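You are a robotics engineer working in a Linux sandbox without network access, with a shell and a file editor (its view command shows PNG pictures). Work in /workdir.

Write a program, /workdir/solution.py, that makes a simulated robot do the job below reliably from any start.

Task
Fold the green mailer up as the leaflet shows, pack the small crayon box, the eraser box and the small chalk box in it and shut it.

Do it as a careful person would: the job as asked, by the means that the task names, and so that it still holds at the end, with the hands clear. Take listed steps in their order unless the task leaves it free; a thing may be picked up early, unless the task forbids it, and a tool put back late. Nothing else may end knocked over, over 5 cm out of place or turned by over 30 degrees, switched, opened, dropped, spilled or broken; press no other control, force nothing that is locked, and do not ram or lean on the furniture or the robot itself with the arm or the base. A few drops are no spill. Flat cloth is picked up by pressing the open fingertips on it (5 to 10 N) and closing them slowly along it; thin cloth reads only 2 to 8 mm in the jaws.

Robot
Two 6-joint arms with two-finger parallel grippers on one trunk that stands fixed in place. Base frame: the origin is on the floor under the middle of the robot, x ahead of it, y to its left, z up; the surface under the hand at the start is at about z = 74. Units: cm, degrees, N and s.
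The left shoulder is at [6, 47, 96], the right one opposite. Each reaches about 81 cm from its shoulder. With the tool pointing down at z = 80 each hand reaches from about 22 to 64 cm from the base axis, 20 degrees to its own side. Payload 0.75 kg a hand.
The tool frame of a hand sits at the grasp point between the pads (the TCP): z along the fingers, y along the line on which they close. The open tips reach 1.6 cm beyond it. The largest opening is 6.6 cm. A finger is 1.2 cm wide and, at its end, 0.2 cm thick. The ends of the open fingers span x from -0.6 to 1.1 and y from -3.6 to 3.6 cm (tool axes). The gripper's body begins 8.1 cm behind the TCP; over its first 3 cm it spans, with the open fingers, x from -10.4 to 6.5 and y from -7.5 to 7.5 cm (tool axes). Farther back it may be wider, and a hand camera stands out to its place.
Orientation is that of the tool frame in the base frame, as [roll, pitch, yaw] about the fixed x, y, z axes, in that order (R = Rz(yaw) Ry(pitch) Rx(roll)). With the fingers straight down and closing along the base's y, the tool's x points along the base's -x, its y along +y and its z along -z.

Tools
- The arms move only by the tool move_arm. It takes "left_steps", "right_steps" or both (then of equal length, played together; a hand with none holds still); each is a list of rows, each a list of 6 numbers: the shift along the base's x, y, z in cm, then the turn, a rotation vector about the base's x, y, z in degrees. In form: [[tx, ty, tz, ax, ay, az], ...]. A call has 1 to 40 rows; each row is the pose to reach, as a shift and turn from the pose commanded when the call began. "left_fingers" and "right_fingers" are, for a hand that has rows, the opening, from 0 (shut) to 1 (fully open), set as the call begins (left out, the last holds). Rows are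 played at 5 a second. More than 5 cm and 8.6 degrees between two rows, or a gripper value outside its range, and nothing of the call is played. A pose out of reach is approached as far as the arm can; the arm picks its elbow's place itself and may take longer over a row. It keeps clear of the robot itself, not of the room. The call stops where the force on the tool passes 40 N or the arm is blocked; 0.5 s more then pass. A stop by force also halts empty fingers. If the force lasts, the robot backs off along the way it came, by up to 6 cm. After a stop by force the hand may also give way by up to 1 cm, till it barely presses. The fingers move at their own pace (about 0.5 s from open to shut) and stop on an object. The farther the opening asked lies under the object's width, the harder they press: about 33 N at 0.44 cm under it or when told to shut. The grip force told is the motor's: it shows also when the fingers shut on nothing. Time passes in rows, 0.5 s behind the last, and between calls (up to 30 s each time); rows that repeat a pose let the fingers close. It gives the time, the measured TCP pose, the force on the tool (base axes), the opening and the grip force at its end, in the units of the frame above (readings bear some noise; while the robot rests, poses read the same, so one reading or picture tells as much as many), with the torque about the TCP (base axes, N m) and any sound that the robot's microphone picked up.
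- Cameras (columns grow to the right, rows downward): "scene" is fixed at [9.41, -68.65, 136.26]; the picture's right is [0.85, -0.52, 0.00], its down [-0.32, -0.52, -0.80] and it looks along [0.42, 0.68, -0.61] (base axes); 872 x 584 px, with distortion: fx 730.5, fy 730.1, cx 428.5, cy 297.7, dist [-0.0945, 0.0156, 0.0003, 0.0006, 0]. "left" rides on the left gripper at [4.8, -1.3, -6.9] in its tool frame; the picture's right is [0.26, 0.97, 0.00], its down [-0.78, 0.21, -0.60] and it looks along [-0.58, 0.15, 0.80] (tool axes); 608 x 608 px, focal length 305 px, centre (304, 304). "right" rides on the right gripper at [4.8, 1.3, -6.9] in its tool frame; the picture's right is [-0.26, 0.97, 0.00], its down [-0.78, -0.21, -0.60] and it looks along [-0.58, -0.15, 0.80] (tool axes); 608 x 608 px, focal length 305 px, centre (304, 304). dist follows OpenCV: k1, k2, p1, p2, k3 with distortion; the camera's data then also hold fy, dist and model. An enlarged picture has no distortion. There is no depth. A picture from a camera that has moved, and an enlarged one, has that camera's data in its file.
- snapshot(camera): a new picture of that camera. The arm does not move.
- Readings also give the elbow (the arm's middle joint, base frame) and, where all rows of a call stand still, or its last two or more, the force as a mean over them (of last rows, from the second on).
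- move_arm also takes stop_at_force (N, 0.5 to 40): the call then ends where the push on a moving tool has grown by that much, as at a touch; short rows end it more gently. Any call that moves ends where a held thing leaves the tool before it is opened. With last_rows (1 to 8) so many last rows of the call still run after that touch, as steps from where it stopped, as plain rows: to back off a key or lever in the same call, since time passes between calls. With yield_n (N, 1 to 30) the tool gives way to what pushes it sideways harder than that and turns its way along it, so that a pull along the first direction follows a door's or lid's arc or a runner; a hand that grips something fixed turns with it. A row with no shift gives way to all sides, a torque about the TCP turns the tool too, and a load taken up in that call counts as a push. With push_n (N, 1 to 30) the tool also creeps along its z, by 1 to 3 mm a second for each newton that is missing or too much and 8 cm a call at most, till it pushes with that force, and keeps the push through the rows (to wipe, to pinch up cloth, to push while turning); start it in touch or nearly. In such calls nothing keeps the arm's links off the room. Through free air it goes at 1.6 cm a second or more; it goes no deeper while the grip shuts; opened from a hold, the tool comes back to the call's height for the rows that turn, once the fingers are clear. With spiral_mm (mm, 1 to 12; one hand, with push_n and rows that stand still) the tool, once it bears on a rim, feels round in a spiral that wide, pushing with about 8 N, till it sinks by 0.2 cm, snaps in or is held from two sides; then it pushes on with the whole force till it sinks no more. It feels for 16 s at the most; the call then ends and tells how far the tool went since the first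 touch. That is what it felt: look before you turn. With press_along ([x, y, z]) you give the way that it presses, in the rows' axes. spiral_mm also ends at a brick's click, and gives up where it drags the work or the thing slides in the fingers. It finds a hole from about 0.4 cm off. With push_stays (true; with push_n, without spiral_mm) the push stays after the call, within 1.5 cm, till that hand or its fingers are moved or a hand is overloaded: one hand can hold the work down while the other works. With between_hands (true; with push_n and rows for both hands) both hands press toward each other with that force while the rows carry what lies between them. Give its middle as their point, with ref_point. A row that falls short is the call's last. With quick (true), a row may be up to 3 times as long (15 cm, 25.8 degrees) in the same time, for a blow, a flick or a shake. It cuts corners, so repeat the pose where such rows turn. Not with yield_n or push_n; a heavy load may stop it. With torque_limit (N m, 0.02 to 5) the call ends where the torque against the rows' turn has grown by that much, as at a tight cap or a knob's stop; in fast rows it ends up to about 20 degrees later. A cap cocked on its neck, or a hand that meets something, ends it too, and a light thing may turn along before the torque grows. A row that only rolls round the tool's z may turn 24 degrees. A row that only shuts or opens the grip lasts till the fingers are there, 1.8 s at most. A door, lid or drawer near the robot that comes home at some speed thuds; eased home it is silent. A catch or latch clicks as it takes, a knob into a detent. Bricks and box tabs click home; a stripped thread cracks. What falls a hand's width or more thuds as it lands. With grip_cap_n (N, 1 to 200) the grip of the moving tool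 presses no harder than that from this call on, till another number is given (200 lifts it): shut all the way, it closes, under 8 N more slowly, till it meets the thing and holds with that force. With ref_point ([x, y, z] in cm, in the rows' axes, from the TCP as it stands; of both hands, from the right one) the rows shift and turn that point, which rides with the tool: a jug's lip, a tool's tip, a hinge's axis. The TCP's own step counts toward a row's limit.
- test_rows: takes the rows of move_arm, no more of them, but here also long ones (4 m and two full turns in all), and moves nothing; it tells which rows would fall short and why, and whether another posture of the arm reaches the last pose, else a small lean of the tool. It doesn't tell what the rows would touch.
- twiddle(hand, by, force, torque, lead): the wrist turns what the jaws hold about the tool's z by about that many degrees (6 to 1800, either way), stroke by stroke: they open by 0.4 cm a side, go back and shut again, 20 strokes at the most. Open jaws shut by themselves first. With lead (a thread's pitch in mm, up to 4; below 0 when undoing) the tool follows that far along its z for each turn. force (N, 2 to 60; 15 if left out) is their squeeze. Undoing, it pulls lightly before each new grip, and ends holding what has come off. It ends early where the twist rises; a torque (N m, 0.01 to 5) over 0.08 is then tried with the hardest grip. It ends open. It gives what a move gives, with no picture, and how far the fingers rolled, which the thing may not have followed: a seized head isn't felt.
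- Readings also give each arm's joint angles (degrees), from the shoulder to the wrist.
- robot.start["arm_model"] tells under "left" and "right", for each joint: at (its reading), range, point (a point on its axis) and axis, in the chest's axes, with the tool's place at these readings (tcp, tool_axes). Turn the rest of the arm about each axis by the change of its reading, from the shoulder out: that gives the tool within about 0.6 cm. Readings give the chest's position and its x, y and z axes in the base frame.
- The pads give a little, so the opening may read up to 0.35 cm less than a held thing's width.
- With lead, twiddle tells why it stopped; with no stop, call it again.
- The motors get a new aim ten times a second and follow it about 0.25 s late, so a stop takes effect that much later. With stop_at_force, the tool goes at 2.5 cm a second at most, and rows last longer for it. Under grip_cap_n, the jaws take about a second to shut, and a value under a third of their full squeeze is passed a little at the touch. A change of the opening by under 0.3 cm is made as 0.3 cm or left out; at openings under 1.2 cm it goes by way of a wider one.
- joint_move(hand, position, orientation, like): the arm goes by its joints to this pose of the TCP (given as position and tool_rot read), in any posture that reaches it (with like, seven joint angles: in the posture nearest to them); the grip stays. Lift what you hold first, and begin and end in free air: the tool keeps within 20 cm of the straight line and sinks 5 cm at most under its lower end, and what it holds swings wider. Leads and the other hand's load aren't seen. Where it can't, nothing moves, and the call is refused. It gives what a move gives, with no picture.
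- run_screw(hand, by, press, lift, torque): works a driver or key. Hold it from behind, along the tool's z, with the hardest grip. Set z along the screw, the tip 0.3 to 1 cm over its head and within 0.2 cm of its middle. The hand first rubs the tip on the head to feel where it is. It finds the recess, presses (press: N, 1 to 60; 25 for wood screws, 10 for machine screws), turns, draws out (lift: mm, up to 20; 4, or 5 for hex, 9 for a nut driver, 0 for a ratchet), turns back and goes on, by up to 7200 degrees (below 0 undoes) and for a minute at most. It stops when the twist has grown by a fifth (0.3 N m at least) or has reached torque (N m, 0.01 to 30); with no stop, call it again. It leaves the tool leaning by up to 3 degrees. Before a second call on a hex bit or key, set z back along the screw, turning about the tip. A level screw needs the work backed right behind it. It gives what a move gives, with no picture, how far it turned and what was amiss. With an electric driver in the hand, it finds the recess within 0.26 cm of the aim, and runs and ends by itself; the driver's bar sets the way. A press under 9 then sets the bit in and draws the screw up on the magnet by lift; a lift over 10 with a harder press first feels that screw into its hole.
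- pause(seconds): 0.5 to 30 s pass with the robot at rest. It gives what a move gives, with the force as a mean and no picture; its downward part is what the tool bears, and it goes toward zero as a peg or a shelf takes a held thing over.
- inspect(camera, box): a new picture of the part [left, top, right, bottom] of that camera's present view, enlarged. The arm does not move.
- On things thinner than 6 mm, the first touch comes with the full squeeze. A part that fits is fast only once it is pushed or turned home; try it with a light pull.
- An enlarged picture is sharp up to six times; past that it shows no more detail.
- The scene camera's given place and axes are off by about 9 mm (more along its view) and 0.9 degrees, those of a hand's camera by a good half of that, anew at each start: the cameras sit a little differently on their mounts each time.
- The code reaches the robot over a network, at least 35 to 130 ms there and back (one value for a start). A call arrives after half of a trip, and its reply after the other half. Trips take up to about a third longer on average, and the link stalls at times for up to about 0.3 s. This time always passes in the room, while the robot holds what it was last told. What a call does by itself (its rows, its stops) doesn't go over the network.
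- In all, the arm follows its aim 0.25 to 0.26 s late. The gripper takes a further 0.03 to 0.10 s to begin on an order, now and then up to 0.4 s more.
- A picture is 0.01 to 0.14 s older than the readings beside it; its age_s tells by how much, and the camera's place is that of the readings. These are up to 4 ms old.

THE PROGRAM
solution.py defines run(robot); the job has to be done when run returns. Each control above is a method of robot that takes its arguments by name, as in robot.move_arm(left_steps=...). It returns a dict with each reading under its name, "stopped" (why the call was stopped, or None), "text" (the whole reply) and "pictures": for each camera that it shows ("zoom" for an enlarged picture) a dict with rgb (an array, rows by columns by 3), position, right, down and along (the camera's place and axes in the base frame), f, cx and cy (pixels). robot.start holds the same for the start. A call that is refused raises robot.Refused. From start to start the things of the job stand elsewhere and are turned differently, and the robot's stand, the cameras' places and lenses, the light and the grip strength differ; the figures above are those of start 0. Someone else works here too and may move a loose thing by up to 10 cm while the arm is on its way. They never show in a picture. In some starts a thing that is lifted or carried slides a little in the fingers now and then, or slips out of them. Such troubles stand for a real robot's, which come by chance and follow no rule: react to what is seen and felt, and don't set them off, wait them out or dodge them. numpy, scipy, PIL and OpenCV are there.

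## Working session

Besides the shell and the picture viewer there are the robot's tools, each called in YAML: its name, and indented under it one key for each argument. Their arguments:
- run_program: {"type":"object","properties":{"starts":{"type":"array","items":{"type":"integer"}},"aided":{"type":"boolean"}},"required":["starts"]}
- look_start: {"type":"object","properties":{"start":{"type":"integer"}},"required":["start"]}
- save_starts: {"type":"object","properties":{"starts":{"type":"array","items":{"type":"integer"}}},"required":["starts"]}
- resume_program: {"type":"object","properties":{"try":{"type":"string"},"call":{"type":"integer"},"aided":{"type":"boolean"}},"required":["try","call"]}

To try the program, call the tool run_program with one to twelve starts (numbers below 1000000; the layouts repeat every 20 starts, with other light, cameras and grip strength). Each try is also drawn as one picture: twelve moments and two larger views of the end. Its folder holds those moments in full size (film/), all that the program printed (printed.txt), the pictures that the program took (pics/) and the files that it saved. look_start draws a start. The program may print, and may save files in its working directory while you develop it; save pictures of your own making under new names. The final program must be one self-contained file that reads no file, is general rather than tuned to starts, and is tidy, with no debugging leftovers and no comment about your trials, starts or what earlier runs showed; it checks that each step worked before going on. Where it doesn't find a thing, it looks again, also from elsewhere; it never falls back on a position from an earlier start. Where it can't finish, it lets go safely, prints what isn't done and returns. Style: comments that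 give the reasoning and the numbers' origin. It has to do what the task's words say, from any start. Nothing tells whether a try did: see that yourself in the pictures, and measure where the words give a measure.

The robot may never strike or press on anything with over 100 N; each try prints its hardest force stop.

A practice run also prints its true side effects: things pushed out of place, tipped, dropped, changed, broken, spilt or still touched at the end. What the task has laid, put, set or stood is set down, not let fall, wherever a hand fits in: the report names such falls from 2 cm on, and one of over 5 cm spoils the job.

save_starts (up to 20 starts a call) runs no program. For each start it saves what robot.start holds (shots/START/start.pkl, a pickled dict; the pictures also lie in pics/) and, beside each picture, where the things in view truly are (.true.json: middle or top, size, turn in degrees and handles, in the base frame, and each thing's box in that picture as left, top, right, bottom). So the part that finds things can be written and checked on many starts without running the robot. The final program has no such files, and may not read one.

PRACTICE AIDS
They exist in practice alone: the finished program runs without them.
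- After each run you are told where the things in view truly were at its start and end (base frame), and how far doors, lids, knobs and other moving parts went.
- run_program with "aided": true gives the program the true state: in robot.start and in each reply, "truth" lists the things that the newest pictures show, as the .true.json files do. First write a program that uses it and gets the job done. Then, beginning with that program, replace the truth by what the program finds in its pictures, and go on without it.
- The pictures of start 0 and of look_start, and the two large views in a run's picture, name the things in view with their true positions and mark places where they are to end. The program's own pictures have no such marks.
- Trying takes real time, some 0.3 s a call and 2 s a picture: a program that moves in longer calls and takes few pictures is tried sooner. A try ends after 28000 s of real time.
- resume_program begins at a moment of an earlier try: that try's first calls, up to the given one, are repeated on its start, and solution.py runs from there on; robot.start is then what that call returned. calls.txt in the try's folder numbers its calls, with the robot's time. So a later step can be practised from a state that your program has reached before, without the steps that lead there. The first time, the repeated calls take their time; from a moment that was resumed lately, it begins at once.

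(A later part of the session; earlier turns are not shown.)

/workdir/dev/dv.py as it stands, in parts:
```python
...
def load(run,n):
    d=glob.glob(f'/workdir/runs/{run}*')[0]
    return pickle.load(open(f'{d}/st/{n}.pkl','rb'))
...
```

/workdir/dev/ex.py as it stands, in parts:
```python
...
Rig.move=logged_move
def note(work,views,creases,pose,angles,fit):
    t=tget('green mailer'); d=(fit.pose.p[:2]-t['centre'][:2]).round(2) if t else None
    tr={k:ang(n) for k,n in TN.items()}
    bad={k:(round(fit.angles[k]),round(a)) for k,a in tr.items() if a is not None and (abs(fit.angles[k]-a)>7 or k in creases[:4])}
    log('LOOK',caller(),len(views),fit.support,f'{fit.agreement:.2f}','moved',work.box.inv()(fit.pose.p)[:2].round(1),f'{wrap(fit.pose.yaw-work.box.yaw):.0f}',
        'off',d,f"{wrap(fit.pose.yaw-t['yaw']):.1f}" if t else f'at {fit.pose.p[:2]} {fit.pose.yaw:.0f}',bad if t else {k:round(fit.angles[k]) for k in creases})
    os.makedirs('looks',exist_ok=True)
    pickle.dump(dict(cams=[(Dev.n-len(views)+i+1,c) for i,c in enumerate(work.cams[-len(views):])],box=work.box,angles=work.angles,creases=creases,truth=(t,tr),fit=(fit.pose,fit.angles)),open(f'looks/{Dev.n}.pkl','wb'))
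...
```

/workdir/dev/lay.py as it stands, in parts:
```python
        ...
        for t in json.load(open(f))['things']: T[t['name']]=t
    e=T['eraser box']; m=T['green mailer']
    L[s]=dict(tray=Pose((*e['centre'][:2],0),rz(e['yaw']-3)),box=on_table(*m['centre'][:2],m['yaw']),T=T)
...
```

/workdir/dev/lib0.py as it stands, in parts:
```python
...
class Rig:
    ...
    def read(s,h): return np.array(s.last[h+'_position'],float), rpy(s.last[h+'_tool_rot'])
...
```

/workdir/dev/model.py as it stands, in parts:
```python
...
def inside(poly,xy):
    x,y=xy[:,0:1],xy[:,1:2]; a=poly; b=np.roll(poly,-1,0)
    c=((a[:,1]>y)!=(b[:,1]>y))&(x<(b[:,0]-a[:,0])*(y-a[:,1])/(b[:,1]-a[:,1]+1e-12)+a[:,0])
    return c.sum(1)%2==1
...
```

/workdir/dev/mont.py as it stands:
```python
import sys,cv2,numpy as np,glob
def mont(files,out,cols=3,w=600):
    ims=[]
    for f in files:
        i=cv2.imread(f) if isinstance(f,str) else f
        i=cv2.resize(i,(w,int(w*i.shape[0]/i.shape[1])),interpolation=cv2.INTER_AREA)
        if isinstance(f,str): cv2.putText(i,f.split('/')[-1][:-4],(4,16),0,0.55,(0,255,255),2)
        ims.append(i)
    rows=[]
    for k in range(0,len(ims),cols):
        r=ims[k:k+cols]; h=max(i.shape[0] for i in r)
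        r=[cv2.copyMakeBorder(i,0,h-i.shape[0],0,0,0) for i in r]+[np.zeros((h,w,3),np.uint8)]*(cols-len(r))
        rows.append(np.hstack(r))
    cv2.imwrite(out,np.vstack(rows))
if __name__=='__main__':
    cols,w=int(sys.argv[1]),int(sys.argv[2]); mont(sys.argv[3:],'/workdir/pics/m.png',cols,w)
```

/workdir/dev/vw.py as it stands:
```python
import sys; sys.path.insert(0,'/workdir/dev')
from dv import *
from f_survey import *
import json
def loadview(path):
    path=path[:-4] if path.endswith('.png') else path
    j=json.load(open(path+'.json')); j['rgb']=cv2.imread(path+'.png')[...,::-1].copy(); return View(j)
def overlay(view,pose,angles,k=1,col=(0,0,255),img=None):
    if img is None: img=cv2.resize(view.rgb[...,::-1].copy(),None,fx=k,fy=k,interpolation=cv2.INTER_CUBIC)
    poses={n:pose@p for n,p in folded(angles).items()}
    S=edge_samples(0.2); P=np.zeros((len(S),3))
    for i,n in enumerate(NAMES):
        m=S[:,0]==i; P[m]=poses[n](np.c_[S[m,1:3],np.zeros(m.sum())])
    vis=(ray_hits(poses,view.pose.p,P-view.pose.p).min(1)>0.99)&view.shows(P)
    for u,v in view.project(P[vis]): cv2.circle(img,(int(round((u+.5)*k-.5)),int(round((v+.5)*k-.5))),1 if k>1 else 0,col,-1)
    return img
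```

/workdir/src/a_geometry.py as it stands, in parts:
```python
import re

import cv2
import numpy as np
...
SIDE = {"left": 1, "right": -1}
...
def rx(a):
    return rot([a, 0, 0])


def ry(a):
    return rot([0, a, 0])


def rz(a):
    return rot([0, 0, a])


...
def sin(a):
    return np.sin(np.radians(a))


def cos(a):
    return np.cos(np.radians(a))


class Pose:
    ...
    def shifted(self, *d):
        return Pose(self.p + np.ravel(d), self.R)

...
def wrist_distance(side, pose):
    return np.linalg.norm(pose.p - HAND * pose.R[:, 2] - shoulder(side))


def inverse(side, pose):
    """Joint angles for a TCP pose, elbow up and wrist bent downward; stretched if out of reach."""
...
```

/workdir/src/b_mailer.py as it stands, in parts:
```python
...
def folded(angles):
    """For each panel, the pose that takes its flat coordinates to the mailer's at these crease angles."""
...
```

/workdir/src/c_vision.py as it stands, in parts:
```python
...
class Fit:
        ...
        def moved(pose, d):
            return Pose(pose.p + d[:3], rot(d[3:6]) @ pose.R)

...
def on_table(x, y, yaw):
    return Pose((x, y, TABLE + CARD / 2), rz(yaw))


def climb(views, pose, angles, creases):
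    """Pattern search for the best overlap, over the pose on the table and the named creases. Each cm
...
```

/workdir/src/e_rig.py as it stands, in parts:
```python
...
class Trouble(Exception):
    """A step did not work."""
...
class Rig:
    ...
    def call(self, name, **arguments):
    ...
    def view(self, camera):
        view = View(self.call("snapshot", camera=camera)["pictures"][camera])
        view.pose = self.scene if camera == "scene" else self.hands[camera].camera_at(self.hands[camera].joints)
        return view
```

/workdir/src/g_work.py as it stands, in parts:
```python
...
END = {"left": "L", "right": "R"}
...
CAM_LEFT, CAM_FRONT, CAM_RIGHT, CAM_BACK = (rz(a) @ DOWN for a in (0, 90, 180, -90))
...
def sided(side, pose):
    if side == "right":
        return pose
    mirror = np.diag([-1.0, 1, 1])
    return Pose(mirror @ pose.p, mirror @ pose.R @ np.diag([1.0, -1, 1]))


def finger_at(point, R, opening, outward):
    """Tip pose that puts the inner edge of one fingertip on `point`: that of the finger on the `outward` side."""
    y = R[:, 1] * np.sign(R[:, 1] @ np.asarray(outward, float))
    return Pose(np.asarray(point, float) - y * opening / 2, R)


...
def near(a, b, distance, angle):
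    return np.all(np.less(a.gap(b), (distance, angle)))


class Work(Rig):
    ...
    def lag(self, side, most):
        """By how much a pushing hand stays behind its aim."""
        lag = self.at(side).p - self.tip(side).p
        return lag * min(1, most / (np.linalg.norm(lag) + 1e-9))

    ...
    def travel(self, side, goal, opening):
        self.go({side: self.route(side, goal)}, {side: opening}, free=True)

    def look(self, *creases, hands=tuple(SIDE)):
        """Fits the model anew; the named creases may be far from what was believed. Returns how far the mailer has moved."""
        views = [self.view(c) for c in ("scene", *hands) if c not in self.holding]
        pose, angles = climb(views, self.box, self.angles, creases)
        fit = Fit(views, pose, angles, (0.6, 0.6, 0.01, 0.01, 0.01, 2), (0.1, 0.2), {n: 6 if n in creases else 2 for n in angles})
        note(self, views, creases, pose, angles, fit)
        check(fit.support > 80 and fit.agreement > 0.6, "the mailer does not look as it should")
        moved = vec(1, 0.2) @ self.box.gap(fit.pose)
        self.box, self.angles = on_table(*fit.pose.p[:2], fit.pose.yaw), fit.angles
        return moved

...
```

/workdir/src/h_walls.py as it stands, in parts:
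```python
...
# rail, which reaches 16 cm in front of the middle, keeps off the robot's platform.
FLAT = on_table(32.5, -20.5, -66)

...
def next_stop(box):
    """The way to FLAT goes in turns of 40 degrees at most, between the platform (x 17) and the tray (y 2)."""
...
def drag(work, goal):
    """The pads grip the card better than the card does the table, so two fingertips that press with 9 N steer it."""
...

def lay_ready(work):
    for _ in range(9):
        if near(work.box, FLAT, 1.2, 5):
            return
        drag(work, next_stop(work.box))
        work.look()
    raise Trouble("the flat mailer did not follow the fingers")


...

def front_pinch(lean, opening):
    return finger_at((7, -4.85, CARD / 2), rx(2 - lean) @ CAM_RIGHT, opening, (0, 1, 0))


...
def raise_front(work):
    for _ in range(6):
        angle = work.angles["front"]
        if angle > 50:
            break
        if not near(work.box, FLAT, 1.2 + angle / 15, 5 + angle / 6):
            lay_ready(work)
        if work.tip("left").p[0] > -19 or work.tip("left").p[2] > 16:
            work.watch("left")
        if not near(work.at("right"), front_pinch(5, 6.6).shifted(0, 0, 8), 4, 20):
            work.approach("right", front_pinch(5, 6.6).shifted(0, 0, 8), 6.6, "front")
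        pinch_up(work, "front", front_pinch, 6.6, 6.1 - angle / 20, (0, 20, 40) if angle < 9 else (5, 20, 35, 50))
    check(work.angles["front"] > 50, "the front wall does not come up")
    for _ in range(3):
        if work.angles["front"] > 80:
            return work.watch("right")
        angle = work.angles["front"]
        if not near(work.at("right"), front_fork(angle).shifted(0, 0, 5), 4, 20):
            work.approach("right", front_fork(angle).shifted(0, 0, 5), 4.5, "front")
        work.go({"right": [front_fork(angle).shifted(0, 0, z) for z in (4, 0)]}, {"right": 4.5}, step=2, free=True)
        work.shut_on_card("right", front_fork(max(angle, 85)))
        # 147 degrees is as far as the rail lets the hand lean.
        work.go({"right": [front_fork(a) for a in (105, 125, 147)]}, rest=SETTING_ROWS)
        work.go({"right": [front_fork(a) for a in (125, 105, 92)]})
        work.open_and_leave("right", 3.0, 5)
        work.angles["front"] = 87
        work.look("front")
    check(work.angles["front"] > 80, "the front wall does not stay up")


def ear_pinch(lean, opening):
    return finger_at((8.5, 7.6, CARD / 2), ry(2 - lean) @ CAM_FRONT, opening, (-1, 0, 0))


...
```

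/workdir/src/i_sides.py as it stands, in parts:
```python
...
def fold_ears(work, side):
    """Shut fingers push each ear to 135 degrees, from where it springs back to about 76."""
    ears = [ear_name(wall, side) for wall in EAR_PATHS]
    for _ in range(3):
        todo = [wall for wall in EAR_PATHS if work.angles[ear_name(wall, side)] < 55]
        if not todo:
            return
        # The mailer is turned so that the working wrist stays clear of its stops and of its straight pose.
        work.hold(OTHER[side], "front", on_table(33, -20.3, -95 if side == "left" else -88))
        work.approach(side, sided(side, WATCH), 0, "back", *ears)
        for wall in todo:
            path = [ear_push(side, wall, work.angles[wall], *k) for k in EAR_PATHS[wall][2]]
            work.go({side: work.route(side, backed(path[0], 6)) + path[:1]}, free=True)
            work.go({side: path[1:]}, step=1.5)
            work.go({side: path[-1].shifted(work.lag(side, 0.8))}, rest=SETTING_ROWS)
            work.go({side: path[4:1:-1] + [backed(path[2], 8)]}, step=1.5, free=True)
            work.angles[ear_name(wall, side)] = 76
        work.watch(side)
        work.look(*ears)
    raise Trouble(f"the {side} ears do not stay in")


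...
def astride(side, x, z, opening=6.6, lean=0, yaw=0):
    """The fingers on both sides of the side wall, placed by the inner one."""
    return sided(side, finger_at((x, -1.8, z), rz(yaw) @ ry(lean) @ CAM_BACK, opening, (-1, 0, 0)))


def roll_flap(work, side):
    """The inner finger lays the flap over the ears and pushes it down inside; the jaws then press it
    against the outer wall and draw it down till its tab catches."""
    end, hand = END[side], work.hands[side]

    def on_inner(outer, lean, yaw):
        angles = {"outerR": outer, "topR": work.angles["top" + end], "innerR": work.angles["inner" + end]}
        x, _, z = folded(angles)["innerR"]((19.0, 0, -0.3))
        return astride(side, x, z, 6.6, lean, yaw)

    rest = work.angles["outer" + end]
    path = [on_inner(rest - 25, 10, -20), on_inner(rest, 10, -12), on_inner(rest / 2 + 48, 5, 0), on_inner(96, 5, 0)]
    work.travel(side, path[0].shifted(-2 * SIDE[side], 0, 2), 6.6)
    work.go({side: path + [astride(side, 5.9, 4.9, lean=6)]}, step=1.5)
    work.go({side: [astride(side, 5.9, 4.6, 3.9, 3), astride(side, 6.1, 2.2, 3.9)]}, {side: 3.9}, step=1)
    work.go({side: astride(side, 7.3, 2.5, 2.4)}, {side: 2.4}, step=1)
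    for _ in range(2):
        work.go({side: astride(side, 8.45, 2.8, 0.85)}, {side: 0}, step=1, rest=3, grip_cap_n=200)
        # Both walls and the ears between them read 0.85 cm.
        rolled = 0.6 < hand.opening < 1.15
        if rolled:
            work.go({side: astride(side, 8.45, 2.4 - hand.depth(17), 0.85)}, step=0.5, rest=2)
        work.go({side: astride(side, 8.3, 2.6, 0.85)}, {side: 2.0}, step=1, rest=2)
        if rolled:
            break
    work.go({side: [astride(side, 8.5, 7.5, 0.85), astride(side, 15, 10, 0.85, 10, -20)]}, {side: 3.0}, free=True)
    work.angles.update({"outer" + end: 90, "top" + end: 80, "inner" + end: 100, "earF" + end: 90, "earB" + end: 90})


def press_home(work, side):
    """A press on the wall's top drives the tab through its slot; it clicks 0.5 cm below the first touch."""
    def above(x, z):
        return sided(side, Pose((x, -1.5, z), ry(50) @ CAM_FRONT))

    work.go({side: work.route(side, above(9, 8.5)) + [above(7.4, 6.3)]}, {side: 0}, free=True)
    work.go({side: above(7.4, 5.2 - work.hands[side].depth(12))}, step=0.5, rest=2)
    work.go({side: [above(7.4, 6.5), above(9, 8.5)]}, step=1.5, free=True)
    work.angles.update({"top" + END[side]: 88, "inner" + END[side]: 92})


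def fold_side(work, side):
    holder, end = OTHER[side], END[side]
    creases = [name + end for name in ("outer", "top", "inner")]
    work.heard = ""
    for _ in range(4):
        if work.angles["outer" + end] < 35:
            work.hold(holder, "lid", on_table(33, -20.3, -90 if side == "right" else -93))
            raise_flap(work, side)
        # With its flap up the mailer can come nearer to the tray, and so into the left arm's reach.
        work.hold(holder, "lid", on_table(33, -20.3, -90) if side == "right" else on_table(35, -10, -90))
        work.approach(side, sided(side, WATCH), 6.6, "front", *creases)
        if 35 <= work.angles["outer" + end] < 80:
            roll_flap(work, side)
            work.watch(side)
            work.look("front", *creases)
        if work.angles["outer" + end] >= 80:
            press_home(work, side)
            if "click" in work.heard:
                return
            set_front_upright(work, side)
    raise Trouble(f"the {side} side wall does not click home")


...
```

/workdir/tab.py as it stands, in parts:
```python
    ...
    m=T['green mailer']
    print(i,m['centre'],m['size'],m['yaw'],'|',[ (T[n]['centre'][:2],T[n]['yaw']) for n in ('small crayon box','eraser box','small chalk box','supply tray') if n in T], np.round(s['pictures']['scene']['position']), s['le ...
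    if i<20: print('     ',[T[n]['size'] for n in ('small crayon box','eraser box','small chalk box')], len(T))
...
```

```bash
cd /workdir; dev/lg 170 061_start10 | sed -n 1,140p
```

```text
061_start10
[37] STEP 1 fold the front wall up
[38] drag:45 mailer(29.9,-20.5,74.1,-75,0) crayon(41.5,9.4,75.2,-133,0) eraser(35.6,15.6,75.2,-133,0) chalk(30.1,21.4,75.2,-133,0)
[41] LOOK drag:47 3 505 0.96 moved [-0 -0] 0 off [0.27 -0.45] -1.2 {}
[43] drag:51 l e[0.4 -0 1.2] F[-11 -2 11] w0.0 | r e[0.1 0.2 0.3] F[4 -5 15] w0.0 
[44] drag:52 l e[0.4 0 1.2] F[2 0 2] w0.0 | r e[-0.3 -0.1 0.3] F[-1 -7 12] w0.0 mailer(32.0,-20.1,74.1,-70,0)
[45] drag:57 l e[0.5 0.1 1.2] F[4 1 4] w0.0 | r e[-0.3 -0.2 0.3] F[1 -10 13] w0.0 
[49] LOOK lay_ready:67 3 570 0.95 moved [-0 -0.1] -4 off [0.3 -0.52] -1.1 {}
[54] LOOK raise_front:116 3 766 0.99 moved [0 0] -0 off [0.3 -0.52] -1.2 {'front': (-1, 0)}
[56] pinch_up:81 r e[-0.1 0.1 0.3] F[-0 -4 13] w6.53 
[57] pinch_up:83 r e[-0.1 0.2 0.3] F[1 -9 16] w5.93 
[58] pinch_up:86 r e[-0.1 0.1 0.3] F[1 -6 12] w5.87 front=21
[59] pinch_up:86 r e[-0 0.2 0] F[1 -3 3] w4.28 front=13
[61] pinch_up:90 r e[-0.1 0.1 0.4] F[0 2 5] w0.0 mailer(32.4,-19.9,74.2,-69,0)
[62] pinch_up:91 r e[-0.1 0.6 0.3] F[-0 5 2] w2.48 front=9 mailer(31.2,-20.5,74.2,-71,0)
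[66] LOOK pinch_up:94 3 641 0.95 moved [0.1 -1.1] -2 off [0.3 -0.42] -0.7 {'front': (9, 10)}
[68] NOTE right hand out of reach, approached as far as the arm can: row 1 (row 1: the arm would meet the robot's body; short by 0.9 cm and 0.0 degrees)
[68] pinch_up:81 r e[0 0.1 1.2] F[-0 2 2] w6.56 
[69] pinch_up:83 r e[0.2 0.3 1.3] F[0 -1 -2] w2.69 
[70] pinch_up:86 r e[0.1 0.2 1.2] F[1 -4 1] w0.0 
[71] pinch_up:86 r e[0 0.2 1.1] F[1 -4 2] w0.0 
[73] pinch_up:90 r e[-0 0.1 1.2] F[-2 3 -2] w0.0 
[74] pinch_up:91 r e[-0 0.1 1.2] F[-1 4 -2] w2.5 
[78] LOOK pinch_up:94 3 644 0.95 moved [0 0.1] 0 off [0.3 -0.5] -0.6 {'front': (9, 10)}
[80] NOTE right hand out of reach, approached as far as the arm can: row 2 (row 2: the arm would meet the robot's body; short by 0.8 cm and 0.0 degrees)
[80] pinch_up:81 r e[0 0.1 1.1] F[0 2 2] w6.6 
[81] pinch_up:83 r e[0.1 0.3 1.2] F[0 -1 -2] w3.89 
[82] pinch_up:86 r e[0.1 0.1 1.1] F[1 -2 1] w0.03 
[83] pinch_up:86 r e[0.2 0.2 1] F[1 -5 2] w0.02 
[85] pinch_up:90 r e[0.1 0 1.1] F[-1 3 -2] w0.02 
[86] pinch_up:91 r e[0 -0 1.1] F[-1 3 -2] w2.52 
[90] LOOK pinch_up:94 3 648 0.95 moved [0 0.2] 0 off [0.31 -0.43] -1.2 {'front': (10, 10)}
[92] pinch_up:81 r e[0 0.1 0.3] F[-0 -2 12] w6.53 
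[93] pinch_up:83 r e[0 -0.1 0.3] F[2 -10 17] w5.97 
[94] pinch_up:86 r e[-0 -0 0.3] F[2 -6 13] w5.47 front=25
[95] pinch_up:86 r e[0 -0.2 0.4] F[2 -8 12] w5.46 front=40 mailer(31.6,-20.3,74.1,-70,0)
[96] pinch_up:86 r e[-0 -0.1 0.5] F[1 -8 12] w5.42 front=55
[98] pinch_up:90 r e[-0 -0.1 0.4] F[0 -0 7] w5.42 front=30
[99] pinch_up:91 r e[-0.1 0.4 0.3] F[-0 4 3] w6.6 
[103] LOOK pinch_up:94 3 664 0.98 moved [-0.1 0.6] 0 off [0.34 -0.45] -1.1 {'front': (29, 29)}
[105] pinch_up:81 r e[0 0.2 0.3] F[1 -2 13] w6.54 
[106] pinch_up:83 r e[-0 0.4 0.3] F[1 -6 12] w4.2 front=46 mailer(32.1,-20.0,74.1,-70,0)
[107] pinch_up:86 r e[-0 0.4 0.2] F[1 -3 8] w3.32 front=69
[108] pinch_up:86 r e[-0.1 0.4 0.2] F[-0 -3 5] w2.11 front=97
[109] pinch_up:86 r e[-0 0.1 -0] F[1 -5 2] w0.31 front=130 mailer(31.5,-20.2,74.3,-70,1)
[111] pinch_up:90 r e[-0.1 -0.1 0.4] F[1 -1 9] w0.26 front=93 mailer(31.9,-20.0,74.2,-71,0)
[112] pinch_up:91 r e[-0.1 0.5 0.3] F[-0 5 2] w2.57 front=76
[116] LOOK pinch_up:94 3 591 0.94 moved [-0.1 0.1] -0 off [0.29 -0.52] -1.2 {'front': (79, 76)}
[118] shut_on_card:112 r e[0 0.1 0] F[1 -4 1] w0.19 front=90
[119] raise_front:128 r e[-0 0.2 0.2] F[1 -5 6] w0.2 front=144 earFL=-15 earFR=-15 mailer(32.3,-19.9,74.2,-71,0)
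[120] raise_front:129 r e[0.1 0.1 -0] F[-1 4 -0] w0.19 front=92 earFL=-1 earFR=-1
[121] open_and_leave:107 r e[0.1 0 0] F[-1 0 -2] w2.98 front=84
[125] LOOK raise_front:132 3 639 0.96 moved [0 0.2] -0 off [0.38 -0.48] -0.3 {'front': (86, 84)}
[126] watch:102 supply(35.6,15.6,74.5,-136,0)
[126] STEP 2 fold the back wall up
[130] LOOK raise_back:156 3 581 0.89 moved [0 -0.1] -0 off [0.33 -0.5] -0.3 {'earBR': (0, 0)}
[132] pinch_up:81 r e[0.1 0 0.7] F[3 -10 17] w5.78 
[133] pinch_up:83 r e[-0 0.4 0.8] F[2 -9 15] w5.12 
[134] pinch_up:86 r e[0 0.4 0.8] F[3 -7 14] w5.05 earBR=18
[135] pinch_up:86 r e[-0.2 0.4 0.6] F[2 -2 6] w3.37 earBR=7
[136] pinch_up:86 r e[-0.1 0.2 0.2] F[3 -3 4] w0.42 mailer(32.7,-20.0,74.2,-71,0)
[137] pinch_up:86 r e[0.4 0.5 0.7] F[4 -4 11] w0.0 mailer(32.7,-19.5,74.2,-71,0)
[139] pinch_up:90 r e[0.3 0.5 0.8] F[1 2 6] w0.0 
[140] pinch_up:91 r e[-0.7 0.6 0.8] F[-3 4 4] w2.53 earBR=3 mailer(32.6,-19.1,74.2,-71,0)
[144] LOOK pinch_up:94 3 539 0.81 moved [-0.4 0.6] -1 off [0.41 -0.49] -0.9 {'earBR': (35, 6)}
[146] raise_back:164 earBR=-0
[147] shut_on_card:112 r e[-0.1 -0.1 -0.1] F[1 6 -3] w0.0 earBR=6
[147] TROUBLE the fingers missed the card
[148] open_and_leave:107 r e[-0.1 -0.2 -0.1] F[1 4 -1] w0.0 
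[150] LOOK recover:151 1 276 0.84 moved [-0.1 -0] -0 off [0.47 -0.5] -1.2 {'back': (0, 0), 'lid': (0, 0), 'earBR': (29, 6)}
[154] LOOK recover:153 3 689 0.91 moved [-0.1 0] 0 off [0.46 -0.44] -1.0 {}
[158] LOOK raise_back:156 3 582 0.88 moved [-0 -0] -0 off [0.42 -0.44] -1.1 {'earBR': (6, 6)}
[160] pinch_up:81 r e[0.1 0.1 0.7] F[3 -5 15] w5.76 
[161] pinch_up:83 r e[0 0.2 0.8] F[3 -7 17] w5.03 
[162] pinch_up:86 r e[0.1 0.4 0.8] F[3 -7 15] w4.85 earBR=24
[163] pinch_up:86 r e[0.4 0.5 0.8] F[4 -4 12] w4.51 earBR=31
[164] pinch_up:86 r e[0.5 0.5 0.9] F[4 -7 16] w4.44 earBR=39
[165] pinch_up:86 r e[0.5 0.5 1] F[5 -5 14] w4.4 earBR=55
[167] pinch_up:90 r e[0.6 0.6 0.9] F[1 2 7] w4.39 earBR=31
[168] pinch_up:91 r e[-0 0.7 0.9] F[-1 5 5] w5.75 mailer(32.8,-18.6,74.2,-71,0)
[172] LOOK pinch_up:94 3 605 0.88 moved [-0.5 0.3] -0 off [0.37 -0.47] -1.1 {'earBR': (29, 28)}
[175] shut_on_card:112 r e[-0.2 0 0.3] F[-0 3 -0] w0.19 earBR=54 mailer(32.4,-18.2,74.2,-71,0)
[177] raise_back:167 r e[0 0.4 0.1] F[-0 0 -1] w0.19 back=104 earBR=-7 mailer(32.4,-18.7,74.2,-68,0)
[178] raise_back:168 r e[0.1 0.1 0] F[-1 -5 4] w0.19 back=68 earBR=4 mailer(32.2,-18.7,74.5,-69,2)
[179] open_and_leave:107 r e[0 -0 -0.1] F[-0 -2 -1] w2.98 back=55 mailer(32.2,-18.8,74.1,-69,0)
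[184] LOOK raise_back:174 3 530 0.92 moved [-0.1 -0.4] 3 off [0.38 -0.42] -0.6 {'earBR': (3, 4)}
[186] shut_on_card:112 r e[0 0 -0] F[1 6 0] w0.19 
[188] raise_back:179 r e[0 0.1 0.2] F[-0 2 0] w0.19 back=139 earBR=-21
[189] raise_back:180 r e[0 0 -0] F[-1 -4 2] w0.19 back=87 earBR=2 mailer(32.0,-19.0,74.4,-67,1)
[190] open_and_leave:107 r e[0 0 -0] F[-0 -3 0] w2.98 back=79
[195] LOOK raise_back:184 3 558 0.92 moved [0.1 -0.2] 2 off [0.4 -0.45] -0.5 {}
[195] STEP 3 fold the left ears in
[199] LOOK hold:128 3 403 0.91 moved [-0 -0] -0 off [0.35 -0.45] -0.5 {'front': (86, 84)}
[201] shut_on_card:112 r e[-0 0.2 -0] F[1 1 1] w0.19 
[202] hold:134 r e[-0.1 0.2 0.2] F[1 2 4] w0.19 
[203] hold:138 r e[-0.1 0.2 0.2] F[-1 4 1] w0.19 back=76 mailer(32.9,-19.6,74.2,-94,0)
[206] LOOK fold_ears:32 2 358 0.91 moved [-0.1 0.3] -0 off [0.48 -0.45] -1.0 {'back': (76, 76)}
[208] fold_ears:36 l e[0.1 -0.1 0] F[-6 -4 3] w0.0 back=73 earBL=132
[209] fold_ears:37 l e[0.1 -0.1 -0] F[-5 -4 2] w0.0 
[210] fold_ears:38 earBL=77
[212] fold_ears:36 l e[-0.2 0.3 0] F[-9 -3 1] w0.0 earFL=126 mailer(32.8,-19.9,74.1,-96,0)
[213] fold_ears:37 l e[-0.3 0.4 -0.3] F[3 4 -1] w0.0 
[214] fold_ears:38 earFL=74
[217] LOOK fold_ears:41 2 407 0.93 moved [0.2 -0.2] -1 off [0.37 -0.44] -0.7 {'earFL': (75, 74)}
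[217] STEP 4 fold the right ears in
[218] let_go:119 r e[-0.1 0 -0] F[-1 3 -2] w0.19 front=88
[219] open_and_leave:107 r e[-0.2 -0.2 -0.1] F[-1 1 1] w3.49 front=85
[225] LOOK hold:128 3 503 0.96 moved [-0.1 0] -0 off [0.32 -0.57] -0.7 {'front': (87, 85)}
[227] shut_on_card:112 l e[0.1 0 0.1] F[-8 -4 2] w0.19 
[228] hold:134 l e[0.2 0.2 0.8] F[6 4 2] w0.19 mailer(33.1,-19.8,74.2,-94,0)
[229] hold:138 l e[0.2 0.7 0.8] F[-7 -3 4] w0.19 mailer(33.4,-19.9,74.1,-87,0)
[232] LOOK fold_ears:32 2 359 0.98 moved [0.1 0.3] 0 off [0.4 -0.49] -0.4 {'back': (72, 72), 'earFR': (1, -1)}
[234] fold_ears:36 r e[0.1 0 -0] F[1 1 -3] w0.0 earBR=136
[235] fold_ears:37 r e[0 0 -0] F[1 2 -2] w0.0 
[236] fold_ears:38 earBR=79
[238] fold_ears:36 r e[0.1 0.1 -0] F[0 3 -2] w0.0 earFR=136 mailer(33.4,-20.0,74.1,-85,0)
[239] fold_ears:37 r e[0 0.1 -0] F[1 2 -2] w0.0 
[240] fold_ears:38 earFR=79
[243] LOOK fold_ears:41 2 364 0.98 moved [0.2 -0.2] 1 off [0.33 -0.56] -0.7 {'earFR': (76, 79)}
[243] STEP 5 roll the right side wall
[244] let_go:119 l e[0.1 0.1 0.1] F[10 3 -2] w0.19 front=88
[245] open_and_leave:107 l e[0.2 -0.1 0.3] F[-1 -1 -2] w3.49 front=85
[251] LOOK hold:128 3 610 0.83 moved [0.1 0.2] -0 off [0.38 -0.56] -0.8 {}
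[253] shut_on_card:112 l e[0.1 0.1 -0] F[5 5 -0] w0.19 
[254] hold:134 l e[0.1 0.3 0.9] F[5 3 -0] w0.19 back=88 lid=3 mailer(33.5,-20.4,74.3,-86,1)
[255] hold:138 l e[0.4 0.2 0.9] F[-3 -2 6] w0.19 mailer(32.8,-20.2,74.3,-89,1)
[258] LOOK raise_flap:53 2 435 0.88 moved [0 -0] -1 off [0.25 -0.48] -0.5 {}
[259] raise_flap:56 l e[0.2 0.1 0.4] F[4 3 -1] w0.19 | r e[0.1 0.1 -0] F[-0 0 1] w4.98 outerL=9 mailer(32.6,-19.8,75.6,-89,9)
[260] raise_flap:57 r e[-0 0.1 -0.1] F[1 3 -3] w4.98 
[261] raise_flap:60 l e[0.2 0.3 0.9] F[-5 -2 5] w0.19 | r e[-0 0 -0.1] F[2 3 -3] w5.0 outerR=16 topR=8 innerR=7 mailer(32.8,-20.0,74.3,-89,1)
[262] raise_flap:61 r e[-0.1 0.1 0] F[2 -1 3] w4.96 earFR=90 earBR=90 outerR=90 topR=82 innerR=14
[263] raise_flap:62 outerL=1 outerR=50 topR=45 innerR=4
[266] LOOK fold_side:121 2 430 0.85 moved [-0.1 0.2] 1 off [0.36 -0.44] -0.8 {'topR': (47, 45), 'innerR': (5, 4)}
[268] roll_flap:84 r e[-0.1 0.1 0.2] F[-1 1 6] w6.6 front=81 outerR=84 topR=80 innerR=29
[269] roll_flap:85 r e[-0.1 0.1 0.2] F[2 -2 3] w3.93 earFR=94 outerR=90 innerR=58
[270] roll_flap:86 r e[-0 0.1 -0.1] F[-3 3 -3] w2.28 earFR=91 innerR=77
[271] roll_flap:88 r e[0.2 -0 -0.2] F[-2 3 -2] w0.82 topR=68 innerR=112
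[272] roll_flap:92 r e[0.2 0.1 0.5] F[4 -5 25] w0.82 
[273] roll_flap:93 r e[-0 0 -0] F[1 0 -2] w1.82 innerR=97
[274] roll_flap:96 earFR=80 outerR=51 topR=46 innerR=62
```

```bash
cd /workdir; cat runs/062_start10/solution.py; ls runs | tail -14; dev/lg 170 061_start10 | sed -n 141,170p; dev/lg 190 050 | grep -n -i -E "clamp|drag|squeez|pull|click|home" | head -20
```

```text
import sys; sys.path.insert(0,'/workdir/dev')
from ex import *
def run(robot):
    work=begin(robot,'061',269); S.tol=0.9
    side='right'; hand=work.hands[side]
    work.go({side: astride(side, 7.3, 1.7, 2.4)}, {side: 2.4}, step=1)
    work.go({side: astride(side, 8.45, 1.3, 0.85)}, {side: 0}, step=1, rest=3, grip_cap_n=200)
    work.go({side: astride(side, 8.45, 0.7, 0.85)}, step=0.5, rest=2)
    work.go({side: astride(side, 8.45, 1.3, 0.85)}, {side: 2.0}, step=1, rest=2)
    work.go({side: astride(side, 8.45, 2.0, 0.85)}, {side: 2.0}, step=1, rest=2)
    work.go({side: astride(side, 8.45, 2.0, 0.85)}, {side: 0}, step=1, rest=5, grip_cap_n=12)
    work.go({side: astride(side, 8.45, 0.7, 0.85)}, step=0.5, rest=2)
    work.go({side: astride(side, 8.45, 1.3, 0.85)}, {side: 3.0}, step=1, rest=2, grip_cap_n=200)
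    work.go({side: [astride(side, 8.5, 7.5, 0.85), astride(side, 15, 10, 0.85, 10, -20)]}, {side: 3.0}, free=True)
    work.heard=''
    press_home(work,side)
    if 'click' not in work.heard:
        set_front_upright(work,side)
        press_home(work,side)
    finish(work)
049_start2
050_start2
051_start2
052_start2
053_start2
054_start2
055_start2
056_start2
057_start2
058_start2
059_start2
060_start10
061_start10
062_start10
[277] LOOK fold_side:125 2 344 0.84 moved [-0 0.1] 0 off [0.48 -0.34] -0.3 {'topR': (71, 46), 'innerR': (99, 62)}
[280] LOOK fold_side:121 2 398 0.87 moved [0.1 0] 0 off [0.5 -0.4] -0.3 {'topR': (93, 46), 'innerR': (102, 62)}
[281] roll_flap:83 earBR=86 outerR=46 topR=65 innerR=52
[282] roll_flap:84 r e[1.1 0.2 0.1] F[12 -4 -1] w6.46 wingL=6 earFR=92 earBR=98 outerR=91 topR=47 innerR=49 mailer(34.6,-17.5,74.2,-97,0) crayon(43.8,11.2,75.2,-126,0) er
[283] STOPPED stopped in row 4 (right hand): the force on the tool passed its limit at 49 N (the readings are from after the stop); the commanded pose is now the measured
[283] roll_flap:85 r e[0 0 0] F[2 1 4] w3.81 wingL=2 earFR=96 earBR=111 mailer(34.7,-17.8,74.1,-94,0)
[283] TROUBLE stopped in row 4 (right hand): the force on the tool passed its limit at 49 N (the readings are from after the stop); the commanded pose is now the measured
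[283] END 516s cpu 17
4:[254] NOTE heard: click
```

```bash
cd /workdir; cat dev/py; cat > /tmp/t1.py <<'E'
from shape import *
from i_sides import *
for side,B in (('right',on_table(33,-20.3,-90)),('left',on_table(35,-10,-90))):
  for yaw in (-30,-15,0,15):
    out=[]
    for L in (0,15,30,45):
        P=sided(side,finger_at((12.9-3.2*(45-L)/45,-1.8,3.8),rz(yaw)@ry(L)@CAM_BACK,5.5,(1,0,0)))
        tool=B@P@NOMINAL_TIP.inv(); out.append(f'{inverse(side,tool)[1:].round()} d{wrist_distance(side,tool):.0f}')
    print(side,yaw,*out)
E
dev/py /tmp/t1.py
```

```text
#!/bin/bash
cd /tmp; PYTHONPATH=$PYTHONPATH:/workdir/dev python3 "$@"
right -30 [  16.  125.   -0.   38. -113.] d33 [   9.  138.   21.   21. -138.] d27 [  6. 148.  86.  19. 149.] d22 [ 10. 156. 114.  38. 107.] d18
right -15 [  16.  126.   -0.   38. -127.] d33 [   9.  137.   26.   25. -159.] d28 [  8. 145.  70.  27. 148.] d24 [ 13. 150.  90.  42. 115.] d21
right 0 [  15.  128.   -0.   37. -142.] d32 [  10.  136.   27.   30. -176.] d28 [ 10. 141.  58.  35. 144.] d26 [ 16. 143.  71.  48. 119.] d25
right 15 [  14.  129.   -0.   37. -156.] d31 [ 11. 134.  27.  34. 170.] d29 [ 13. 136.  48.  42. 139.] d28 [ 19. 136.  57.  55. 120.] d28
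left -30 [ 57.  49.  -0.  75. -90.] d57 [ 42.  77.   0.  46. -90.] d51 [ 33.  97.   1.  19. -92.] d44 [ 30. 113. 171.   8.  98.] d38
left -15 [  56.   50.   -0.   74. -104.] d57 [  42.   77.    6.   46. -109.] d51 [  34.   97.   24.   23. -129.] d45 [ 31. 111. 106.  16. 147.] d39
left 0 [  55.   51.   -0.   73. -118.] d57 [  42.   76.   10.   49. -128.] d51 [  35.   94.   35.   31. -154.] d46 [ 33. 107.  83.  28. 156.] d41
left 15 [  54.   54.   -0.   72. -133.] d56 [  43.   75.   14.   52. -145.] d51 [  37.   90.   38.   41. -170.] d47 [ 36. 100.  69.  41. 157.] d43
```

```bash
cd /workdir; python3 - <<'E'
import re
p='src/h_walls.py'; s=open(p).read()
a=s.index('def lay_ready'); b=s.index('def front_pinch')
s=s[:a]+'''def lies_ready(box):
    """The rail's corner, at (4.2, -16), has to pass the platform by more than the 1 cm that the robot itself keeps."""
    return near(box, FLAT, 2, 8) and box((4.2, -16, 0))[0] > 18.7


def lay_ready(work):
    for _ in range(9):
        if lies_ready(work.box):
            return
        drag(work, next_stop(work.box))
        work.look()
    raise Trouble("the flat mailer did not follow the fingers")


def pinch_up(work, name, pinch, opening, guess, leans):
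    """Raises a panel that lies flat or nearly so. One fingertip presses down just inside of its crease,
    the other shuts lightly on its free edge, and the hand leans about the first fingertip."""
    hand, angle = work.hands["right"], work.angles[name]

    def go(lean, width, fingers=None, **options):
        work.go({"right": pinch(lean, width).shifted(0, 0, -depth)}, fingers, **options)

    work.go({"right": pinch(leans[0], opening).shifted(0, 0, 0.7)}, {"right": opening}, free=True)
    depth = hand.depth(14) + 0.15
    go(leans[0], opening, step=1)
    depth += np.clip(hand.depth(16) + work.lag("right", 2)[2], -0.4, 0.4)
    go(leans[0], guess, {"right": 0}, rest=5, grip_cap_n=10)
    # While the panel is still low, jaws that shut by a quarter have lost its edge. Later they shut as it tips over.
    least, lean = 0.75 * guess * (angle < 22), leans[0]
    for further in leans[1:]:
        if hand.opening >= least:
            lean = further
            go(lean, hand.opening, step=2)
    held = hand.opening >= least
    stands = held and hand.opening < 2
    if held:
        work.call("pause", seconds=5)
    lean = 5 if stands else lean / 2
    go(lean, hand.opening)
    # The press is eased first, or the opening fingers would shove the blank.
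    eased, wide = pinch(lean, hand.opening).shifted(0, 0, 0.15), 2.5 if stands else opening
    work.go({"right": eased}, step=1)
    work.go({"right": eased}, {"right": wide}, rest=2, grip_cap_n=200)
    work.go({"right": [eased.shifted(0, 0, 0.6), pinch(5, opening).shifted(0, 0, 8)]}, step=2, free=True)
    work.angles[name] = 70 if stands else angle + (20 if held else 5)
    work.look(name, or_else=[{name: angle}])


'''+s[b:]
s=s.replace('rx(2 - lean) @ CAM_RIGHT','rx(2.5 - lean) @ CAM_RIGHT').replace('ry(2 - lean) @ CAM_FRONT','ry(2.5 - lean) @ CAM_FRONT')
s=s.replace('''        if not near(work.box, FLAT, 1.2 + angle / 15, 5 + angle / 6):
            lay_ready(work)
''','''        lay_ready(work)
''')
s=s.replace('(0, 20, 40) if angle < 9 else (5, 20, 35, 50)','(0, 14, 27, 40) if angle < 9 else (5, 20, 35, 50)')
s=s.replace('FLAT = on_table(32.5, -20.5, -66)','FLAT = on_table(32.8, -20.5, -65)')
s=s.replace('for _ in range(6):\n        angle = work.angles["front"]','for _ in range(8):\n        angle = work.angles["front"]')
s=s.replace('''        for _ in range(3):
            if work.angles["earBR"] > 17:''','''        for _ in range(5):
            if work.angles["earBR"] > 17:''')
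open(p,'w').write(s)

p='src/g_work.py'; s=open(p).read()
s=s.replace('''    def look(self, *creases, hands=tuple(SIDE)):
        """Fits the model anew; the named creases may be far from what was believed. Returns how far the mailer has moved."""
        views = [self.view(c) for c in ("scene", *hands) if c not in self.holding]
        pose, angles = climb(views, self.box, self.angles, creases)
        fit = Fit(views, pose, angles, (0.6, 0.6, 0.01, 0.01, 0.01, 2), (0.1, 0.2), {n: 6 if n in creases else 2 for n in angles})
        note(self, views, creases, pose, angles, fit)
''','''    def look(self, *creases, hands=tuple(SIDE), or_else=()):
        """Fits the model anew. The named creases may be far from what was believed, and `or_else` lists
        other sets of angles that the last action may have left. Returns how far the mailer has moved."""
        views, fits = [self.view(c) for c in ("scene", *hands) if c not in self.holding], []
        for other in ({}, *or_else):
            pose, angles = climb(views, self.box, {**self.angles, **other}, creases)
            doubts = {n: 6 if n in creases else 2 for n in angles}
            fits.append(Fit([copy(v) for v in views], pose, angles, (0.6, 0.6, 0.01, 0.01, 0.01, 2), (0.1, 0.2), doubts))
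        fit = max(fits, key=lambda f: f.support - len(f.against))
        note(self, views, creases, fits, fit)
''')
open(p,'w').write(s)
p='src/a_geometry.py'; s=open(p).read()
s=s.replace('import re\n','import re\nfrom copy import copy\n',1); open(p,'w').write(s)
p='dev/ex.py'; s=open(p).read()
s=s.replace('def note(work,views,creases,pose,angles,fit):','def note(work,views,creases,fits,fit):')
s=s.replace("len(views),fit.support,f'{fit.agreement:.2f}',","len(views),fit.support,f'{fit.agreement:.2f}',[f.support-len(f.against) for f in fits] if len(fits)>1 else '',")
open(p,'w').write(s)

p='src/i_sides.py'; s=open(p).read()
a=s.index('def roll_flap'); b=s.index('def press_home')
s=s[:a]+'''def lay_over(work, side):
    """The inner finger pushes on the flap, so that the outer wall stands up and the rest lies over the ears."""
    end = END[side]

    def on_inner(outer, lean, yaw):
        angles = {"outerR": outer, "topR": work.angles["top" + end], "innerR": work.angles["inner" + end]}
        x, _, z = folded(angles)["innerR"]((19.0, 0, -0.3))
        return astride(side, x, z, 6.6, lean, yaw)

    rest = work.angles["outer" + end]
    path = [on_inner(rest - 25, 10, -20), on_inner(rest, 10, -12), on_inner(rest / 2 + 48, 5, 0), on_inner(96, 5, 0)]
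    work.travel(side, path[0].shifted(-2 * SIDE[side], 0, 2), 6.6)
    work.go({side: path + [astride(side, 5.9, 4.9, lean=6)]}, step=1.5)


def gather_curl(work, side):
    """A flap that has sprung out again stays curled. It then fits between the jaws, and the outer finger stands it up."""
    def on_outer(outer, lean, opening=6.6, gap=0.2):
        point = (9.3 + 5.84 * cos(outer) + gap, -1.8, 5.84 * sin(outer) - 0.85)
        return sided(side, finger_at(point, rz(-lean) @ ry(lean) @ CAM_BACK, opening, (1, 0, 0)))

    rest = work.angles["outer" + END[side]]
    start = on_outer(rest, 0, gap=0.8)
    work.travel(side, start.shifted(0, 0, 6), 6.6)
    work.go({side: start}, step=1, stop_at_force=15)
    work.go({side: [on_outer(rest / 2 + 45, 5), on_outer(90, 14)]}, step=1)
    work.go({side: on_outer(90, 14, 3.9)}, {side: 3.9}, step=1)


def roll_flap(work, side):
    """The inner finger pushes the inner wall down inside. The jaws then press it against the outer
    wall and draw it down till its tab catches: low and hard at first, then higher up and sliding."""
    end, hand = END[side], work.hands[side]
    (gather_curl if work.angles["top" + end] + work.angles["inner" + end] > 80 else lay_over)(work, side)
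    work.go({side: [astride(side, 5.9, 4.6, 3.9, 3), astride(side, 6.1, 2.2, 3.9)]}, {side: 3.9}, step=1)
    work.go({side: astride(side, 7.3, 1.7, 2.4)}, {side: 2.4}, step=1)
    for height, squeeze in ((1.3, 200), (2.0, 12)):
        work.go({side: [astride(side, 8.45, height, 0.85)]}, {side: 0}, step=1, rest=5, grip_cap_n=squeeze)
        # Both walls and the ears between them read 0.85 cm.
        if 0.6 < hand.opening < 1.15:
            work.go({side: astride(side, 8.45, 1.2 - hand.depth(17), 0.85)}, step=0.5, rest=2)
        work.go({side: astride(side, 8.45, 1.3, 0.85)}, {side: 2.0}, step=1, rest=2, grip_cap_n=200)
        work.go({side: astride(side, 8.45, 2.0, 0.85)}, step=1)
    work.go({side: [astride(side, 8.5, 7.5, 0.85), astride(side, 15, 10, 0.85, 10, -20)]}, {side: 3.0}, free=True)
    work.angles.update({"outer" + end: 90, "top" + end: 80, "inner" + end: 100, "earF" + end: 90, "earB" + end: 90})


'''+s[b:]
s=s.replace('''            work.look("front", *creases)
''','''            work.look("front", *creases, or_else=[dict(zip(creases, (51, 46, 62)))])
''')
open(p,'w').write(s)
E
python3 dev/mont.py 3 480 runs/051_start2/pics/321_left.png $(ls runs/051_start2/pics/*left.png | tail -17 | head -5); ls runs/051_start2/pics | grep png | tail -22 | tr '\n' ' '
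```

```text
319_zoom.png 321_left.png 325_left.png 327_left.png 331_left.png 333_left.png 336_left.png 338_left.png 340_left.png 342_left.png 345_left.png 347_left.png 350_left.png 352_left.png 355_left.png 357_left.png 360_left.png 362_left.png 365_left.png 367_left.png 368_zoom.png 
```

View /workdir/pics/m.png

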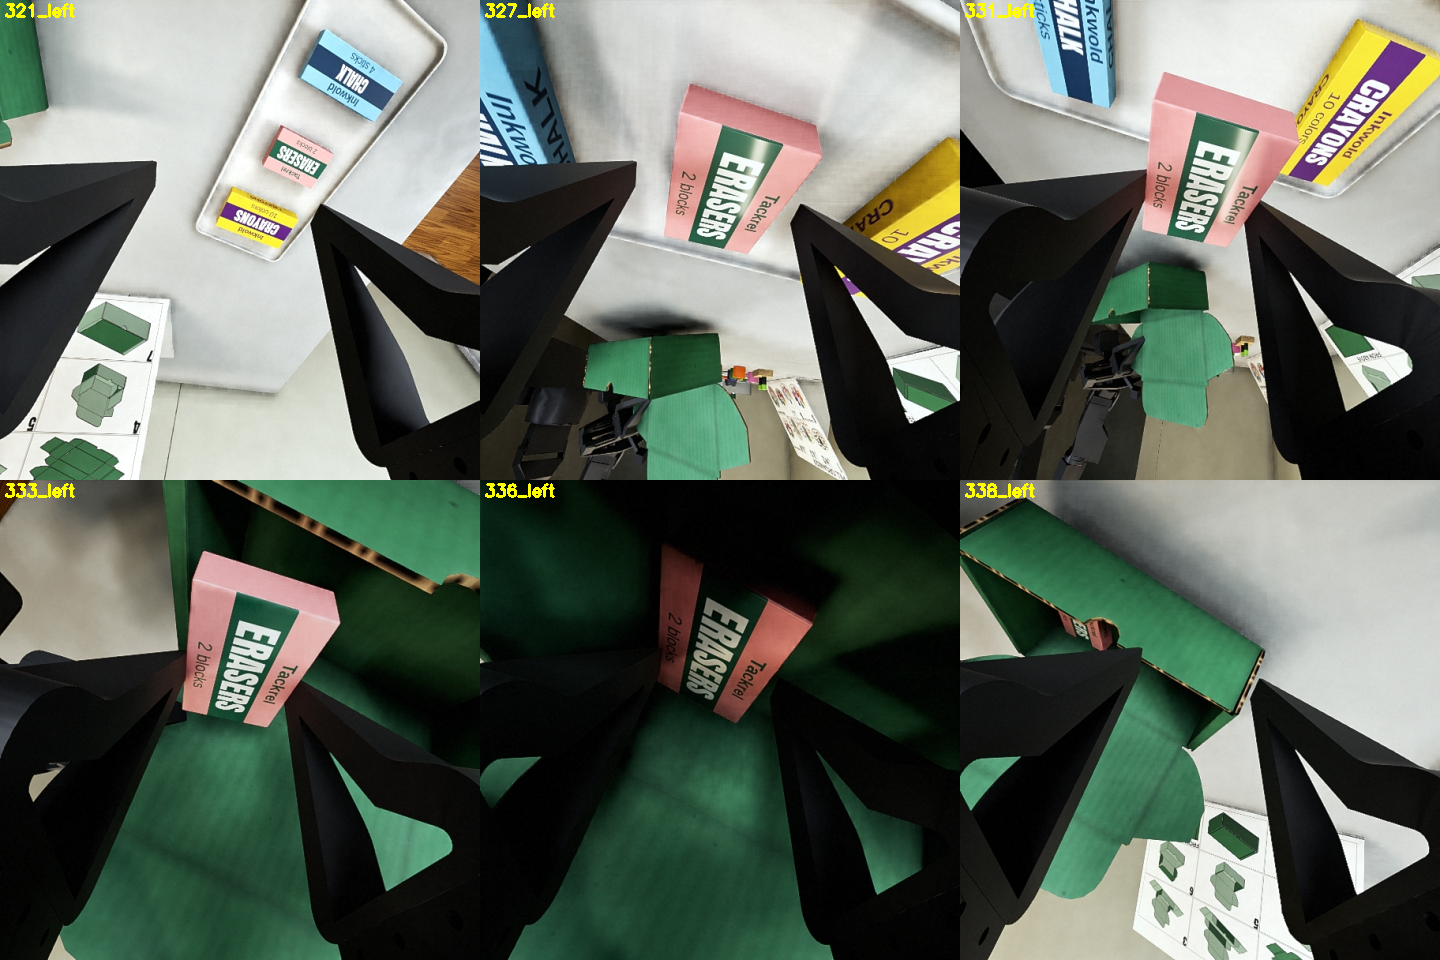

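```bash
cd /workdir; cat > /tmp/t2.py <<'E'
from vw import *
tiles=[]
for s in range(20):
    row=[]
    for cam in ('scene','left'):
        T=[t for t in json.load(open(f'/workdir/shots/{s}/pics/000_{cam}.true.json'))['things'] if t['name'] in ('eraser box','small chalk box','small crayon box')]
        im=cv2.imread(f'/workdir/shots/{s}/pics/000_{cam}.png')
        if not T: row.append(np.zeros((140,140,3),np.uint8)); continue
        k=[k for k in T[0] if 'box' in k][0]
        b=np.array([t[k] for t in T]); c=((b[:,:2].min(0)+b[:,2:].max(0))/2); h=(b[:,2:].max(0)-b[:,:2].min(0)).max()/2+10
        M=np.array([[70/h,0,70-c[0]*70/h],[0,70/h,70-c[1]*70/h]])
        t=cv2.warpAffine(im,M,(140,140)); cv2.putText(t,str(s),(2,14),0,0.5,(0,0,255),1); row.append(t)
    tiles.append(np.hstack(row))
cv2.imwrite('/workdir/pics/m.png',np.vstack([np.hstack(tiles[i:i+5]) for i in range(0,20,5)]))
E
dev/py /tmp/t2.py
```

```text
(no output)
```

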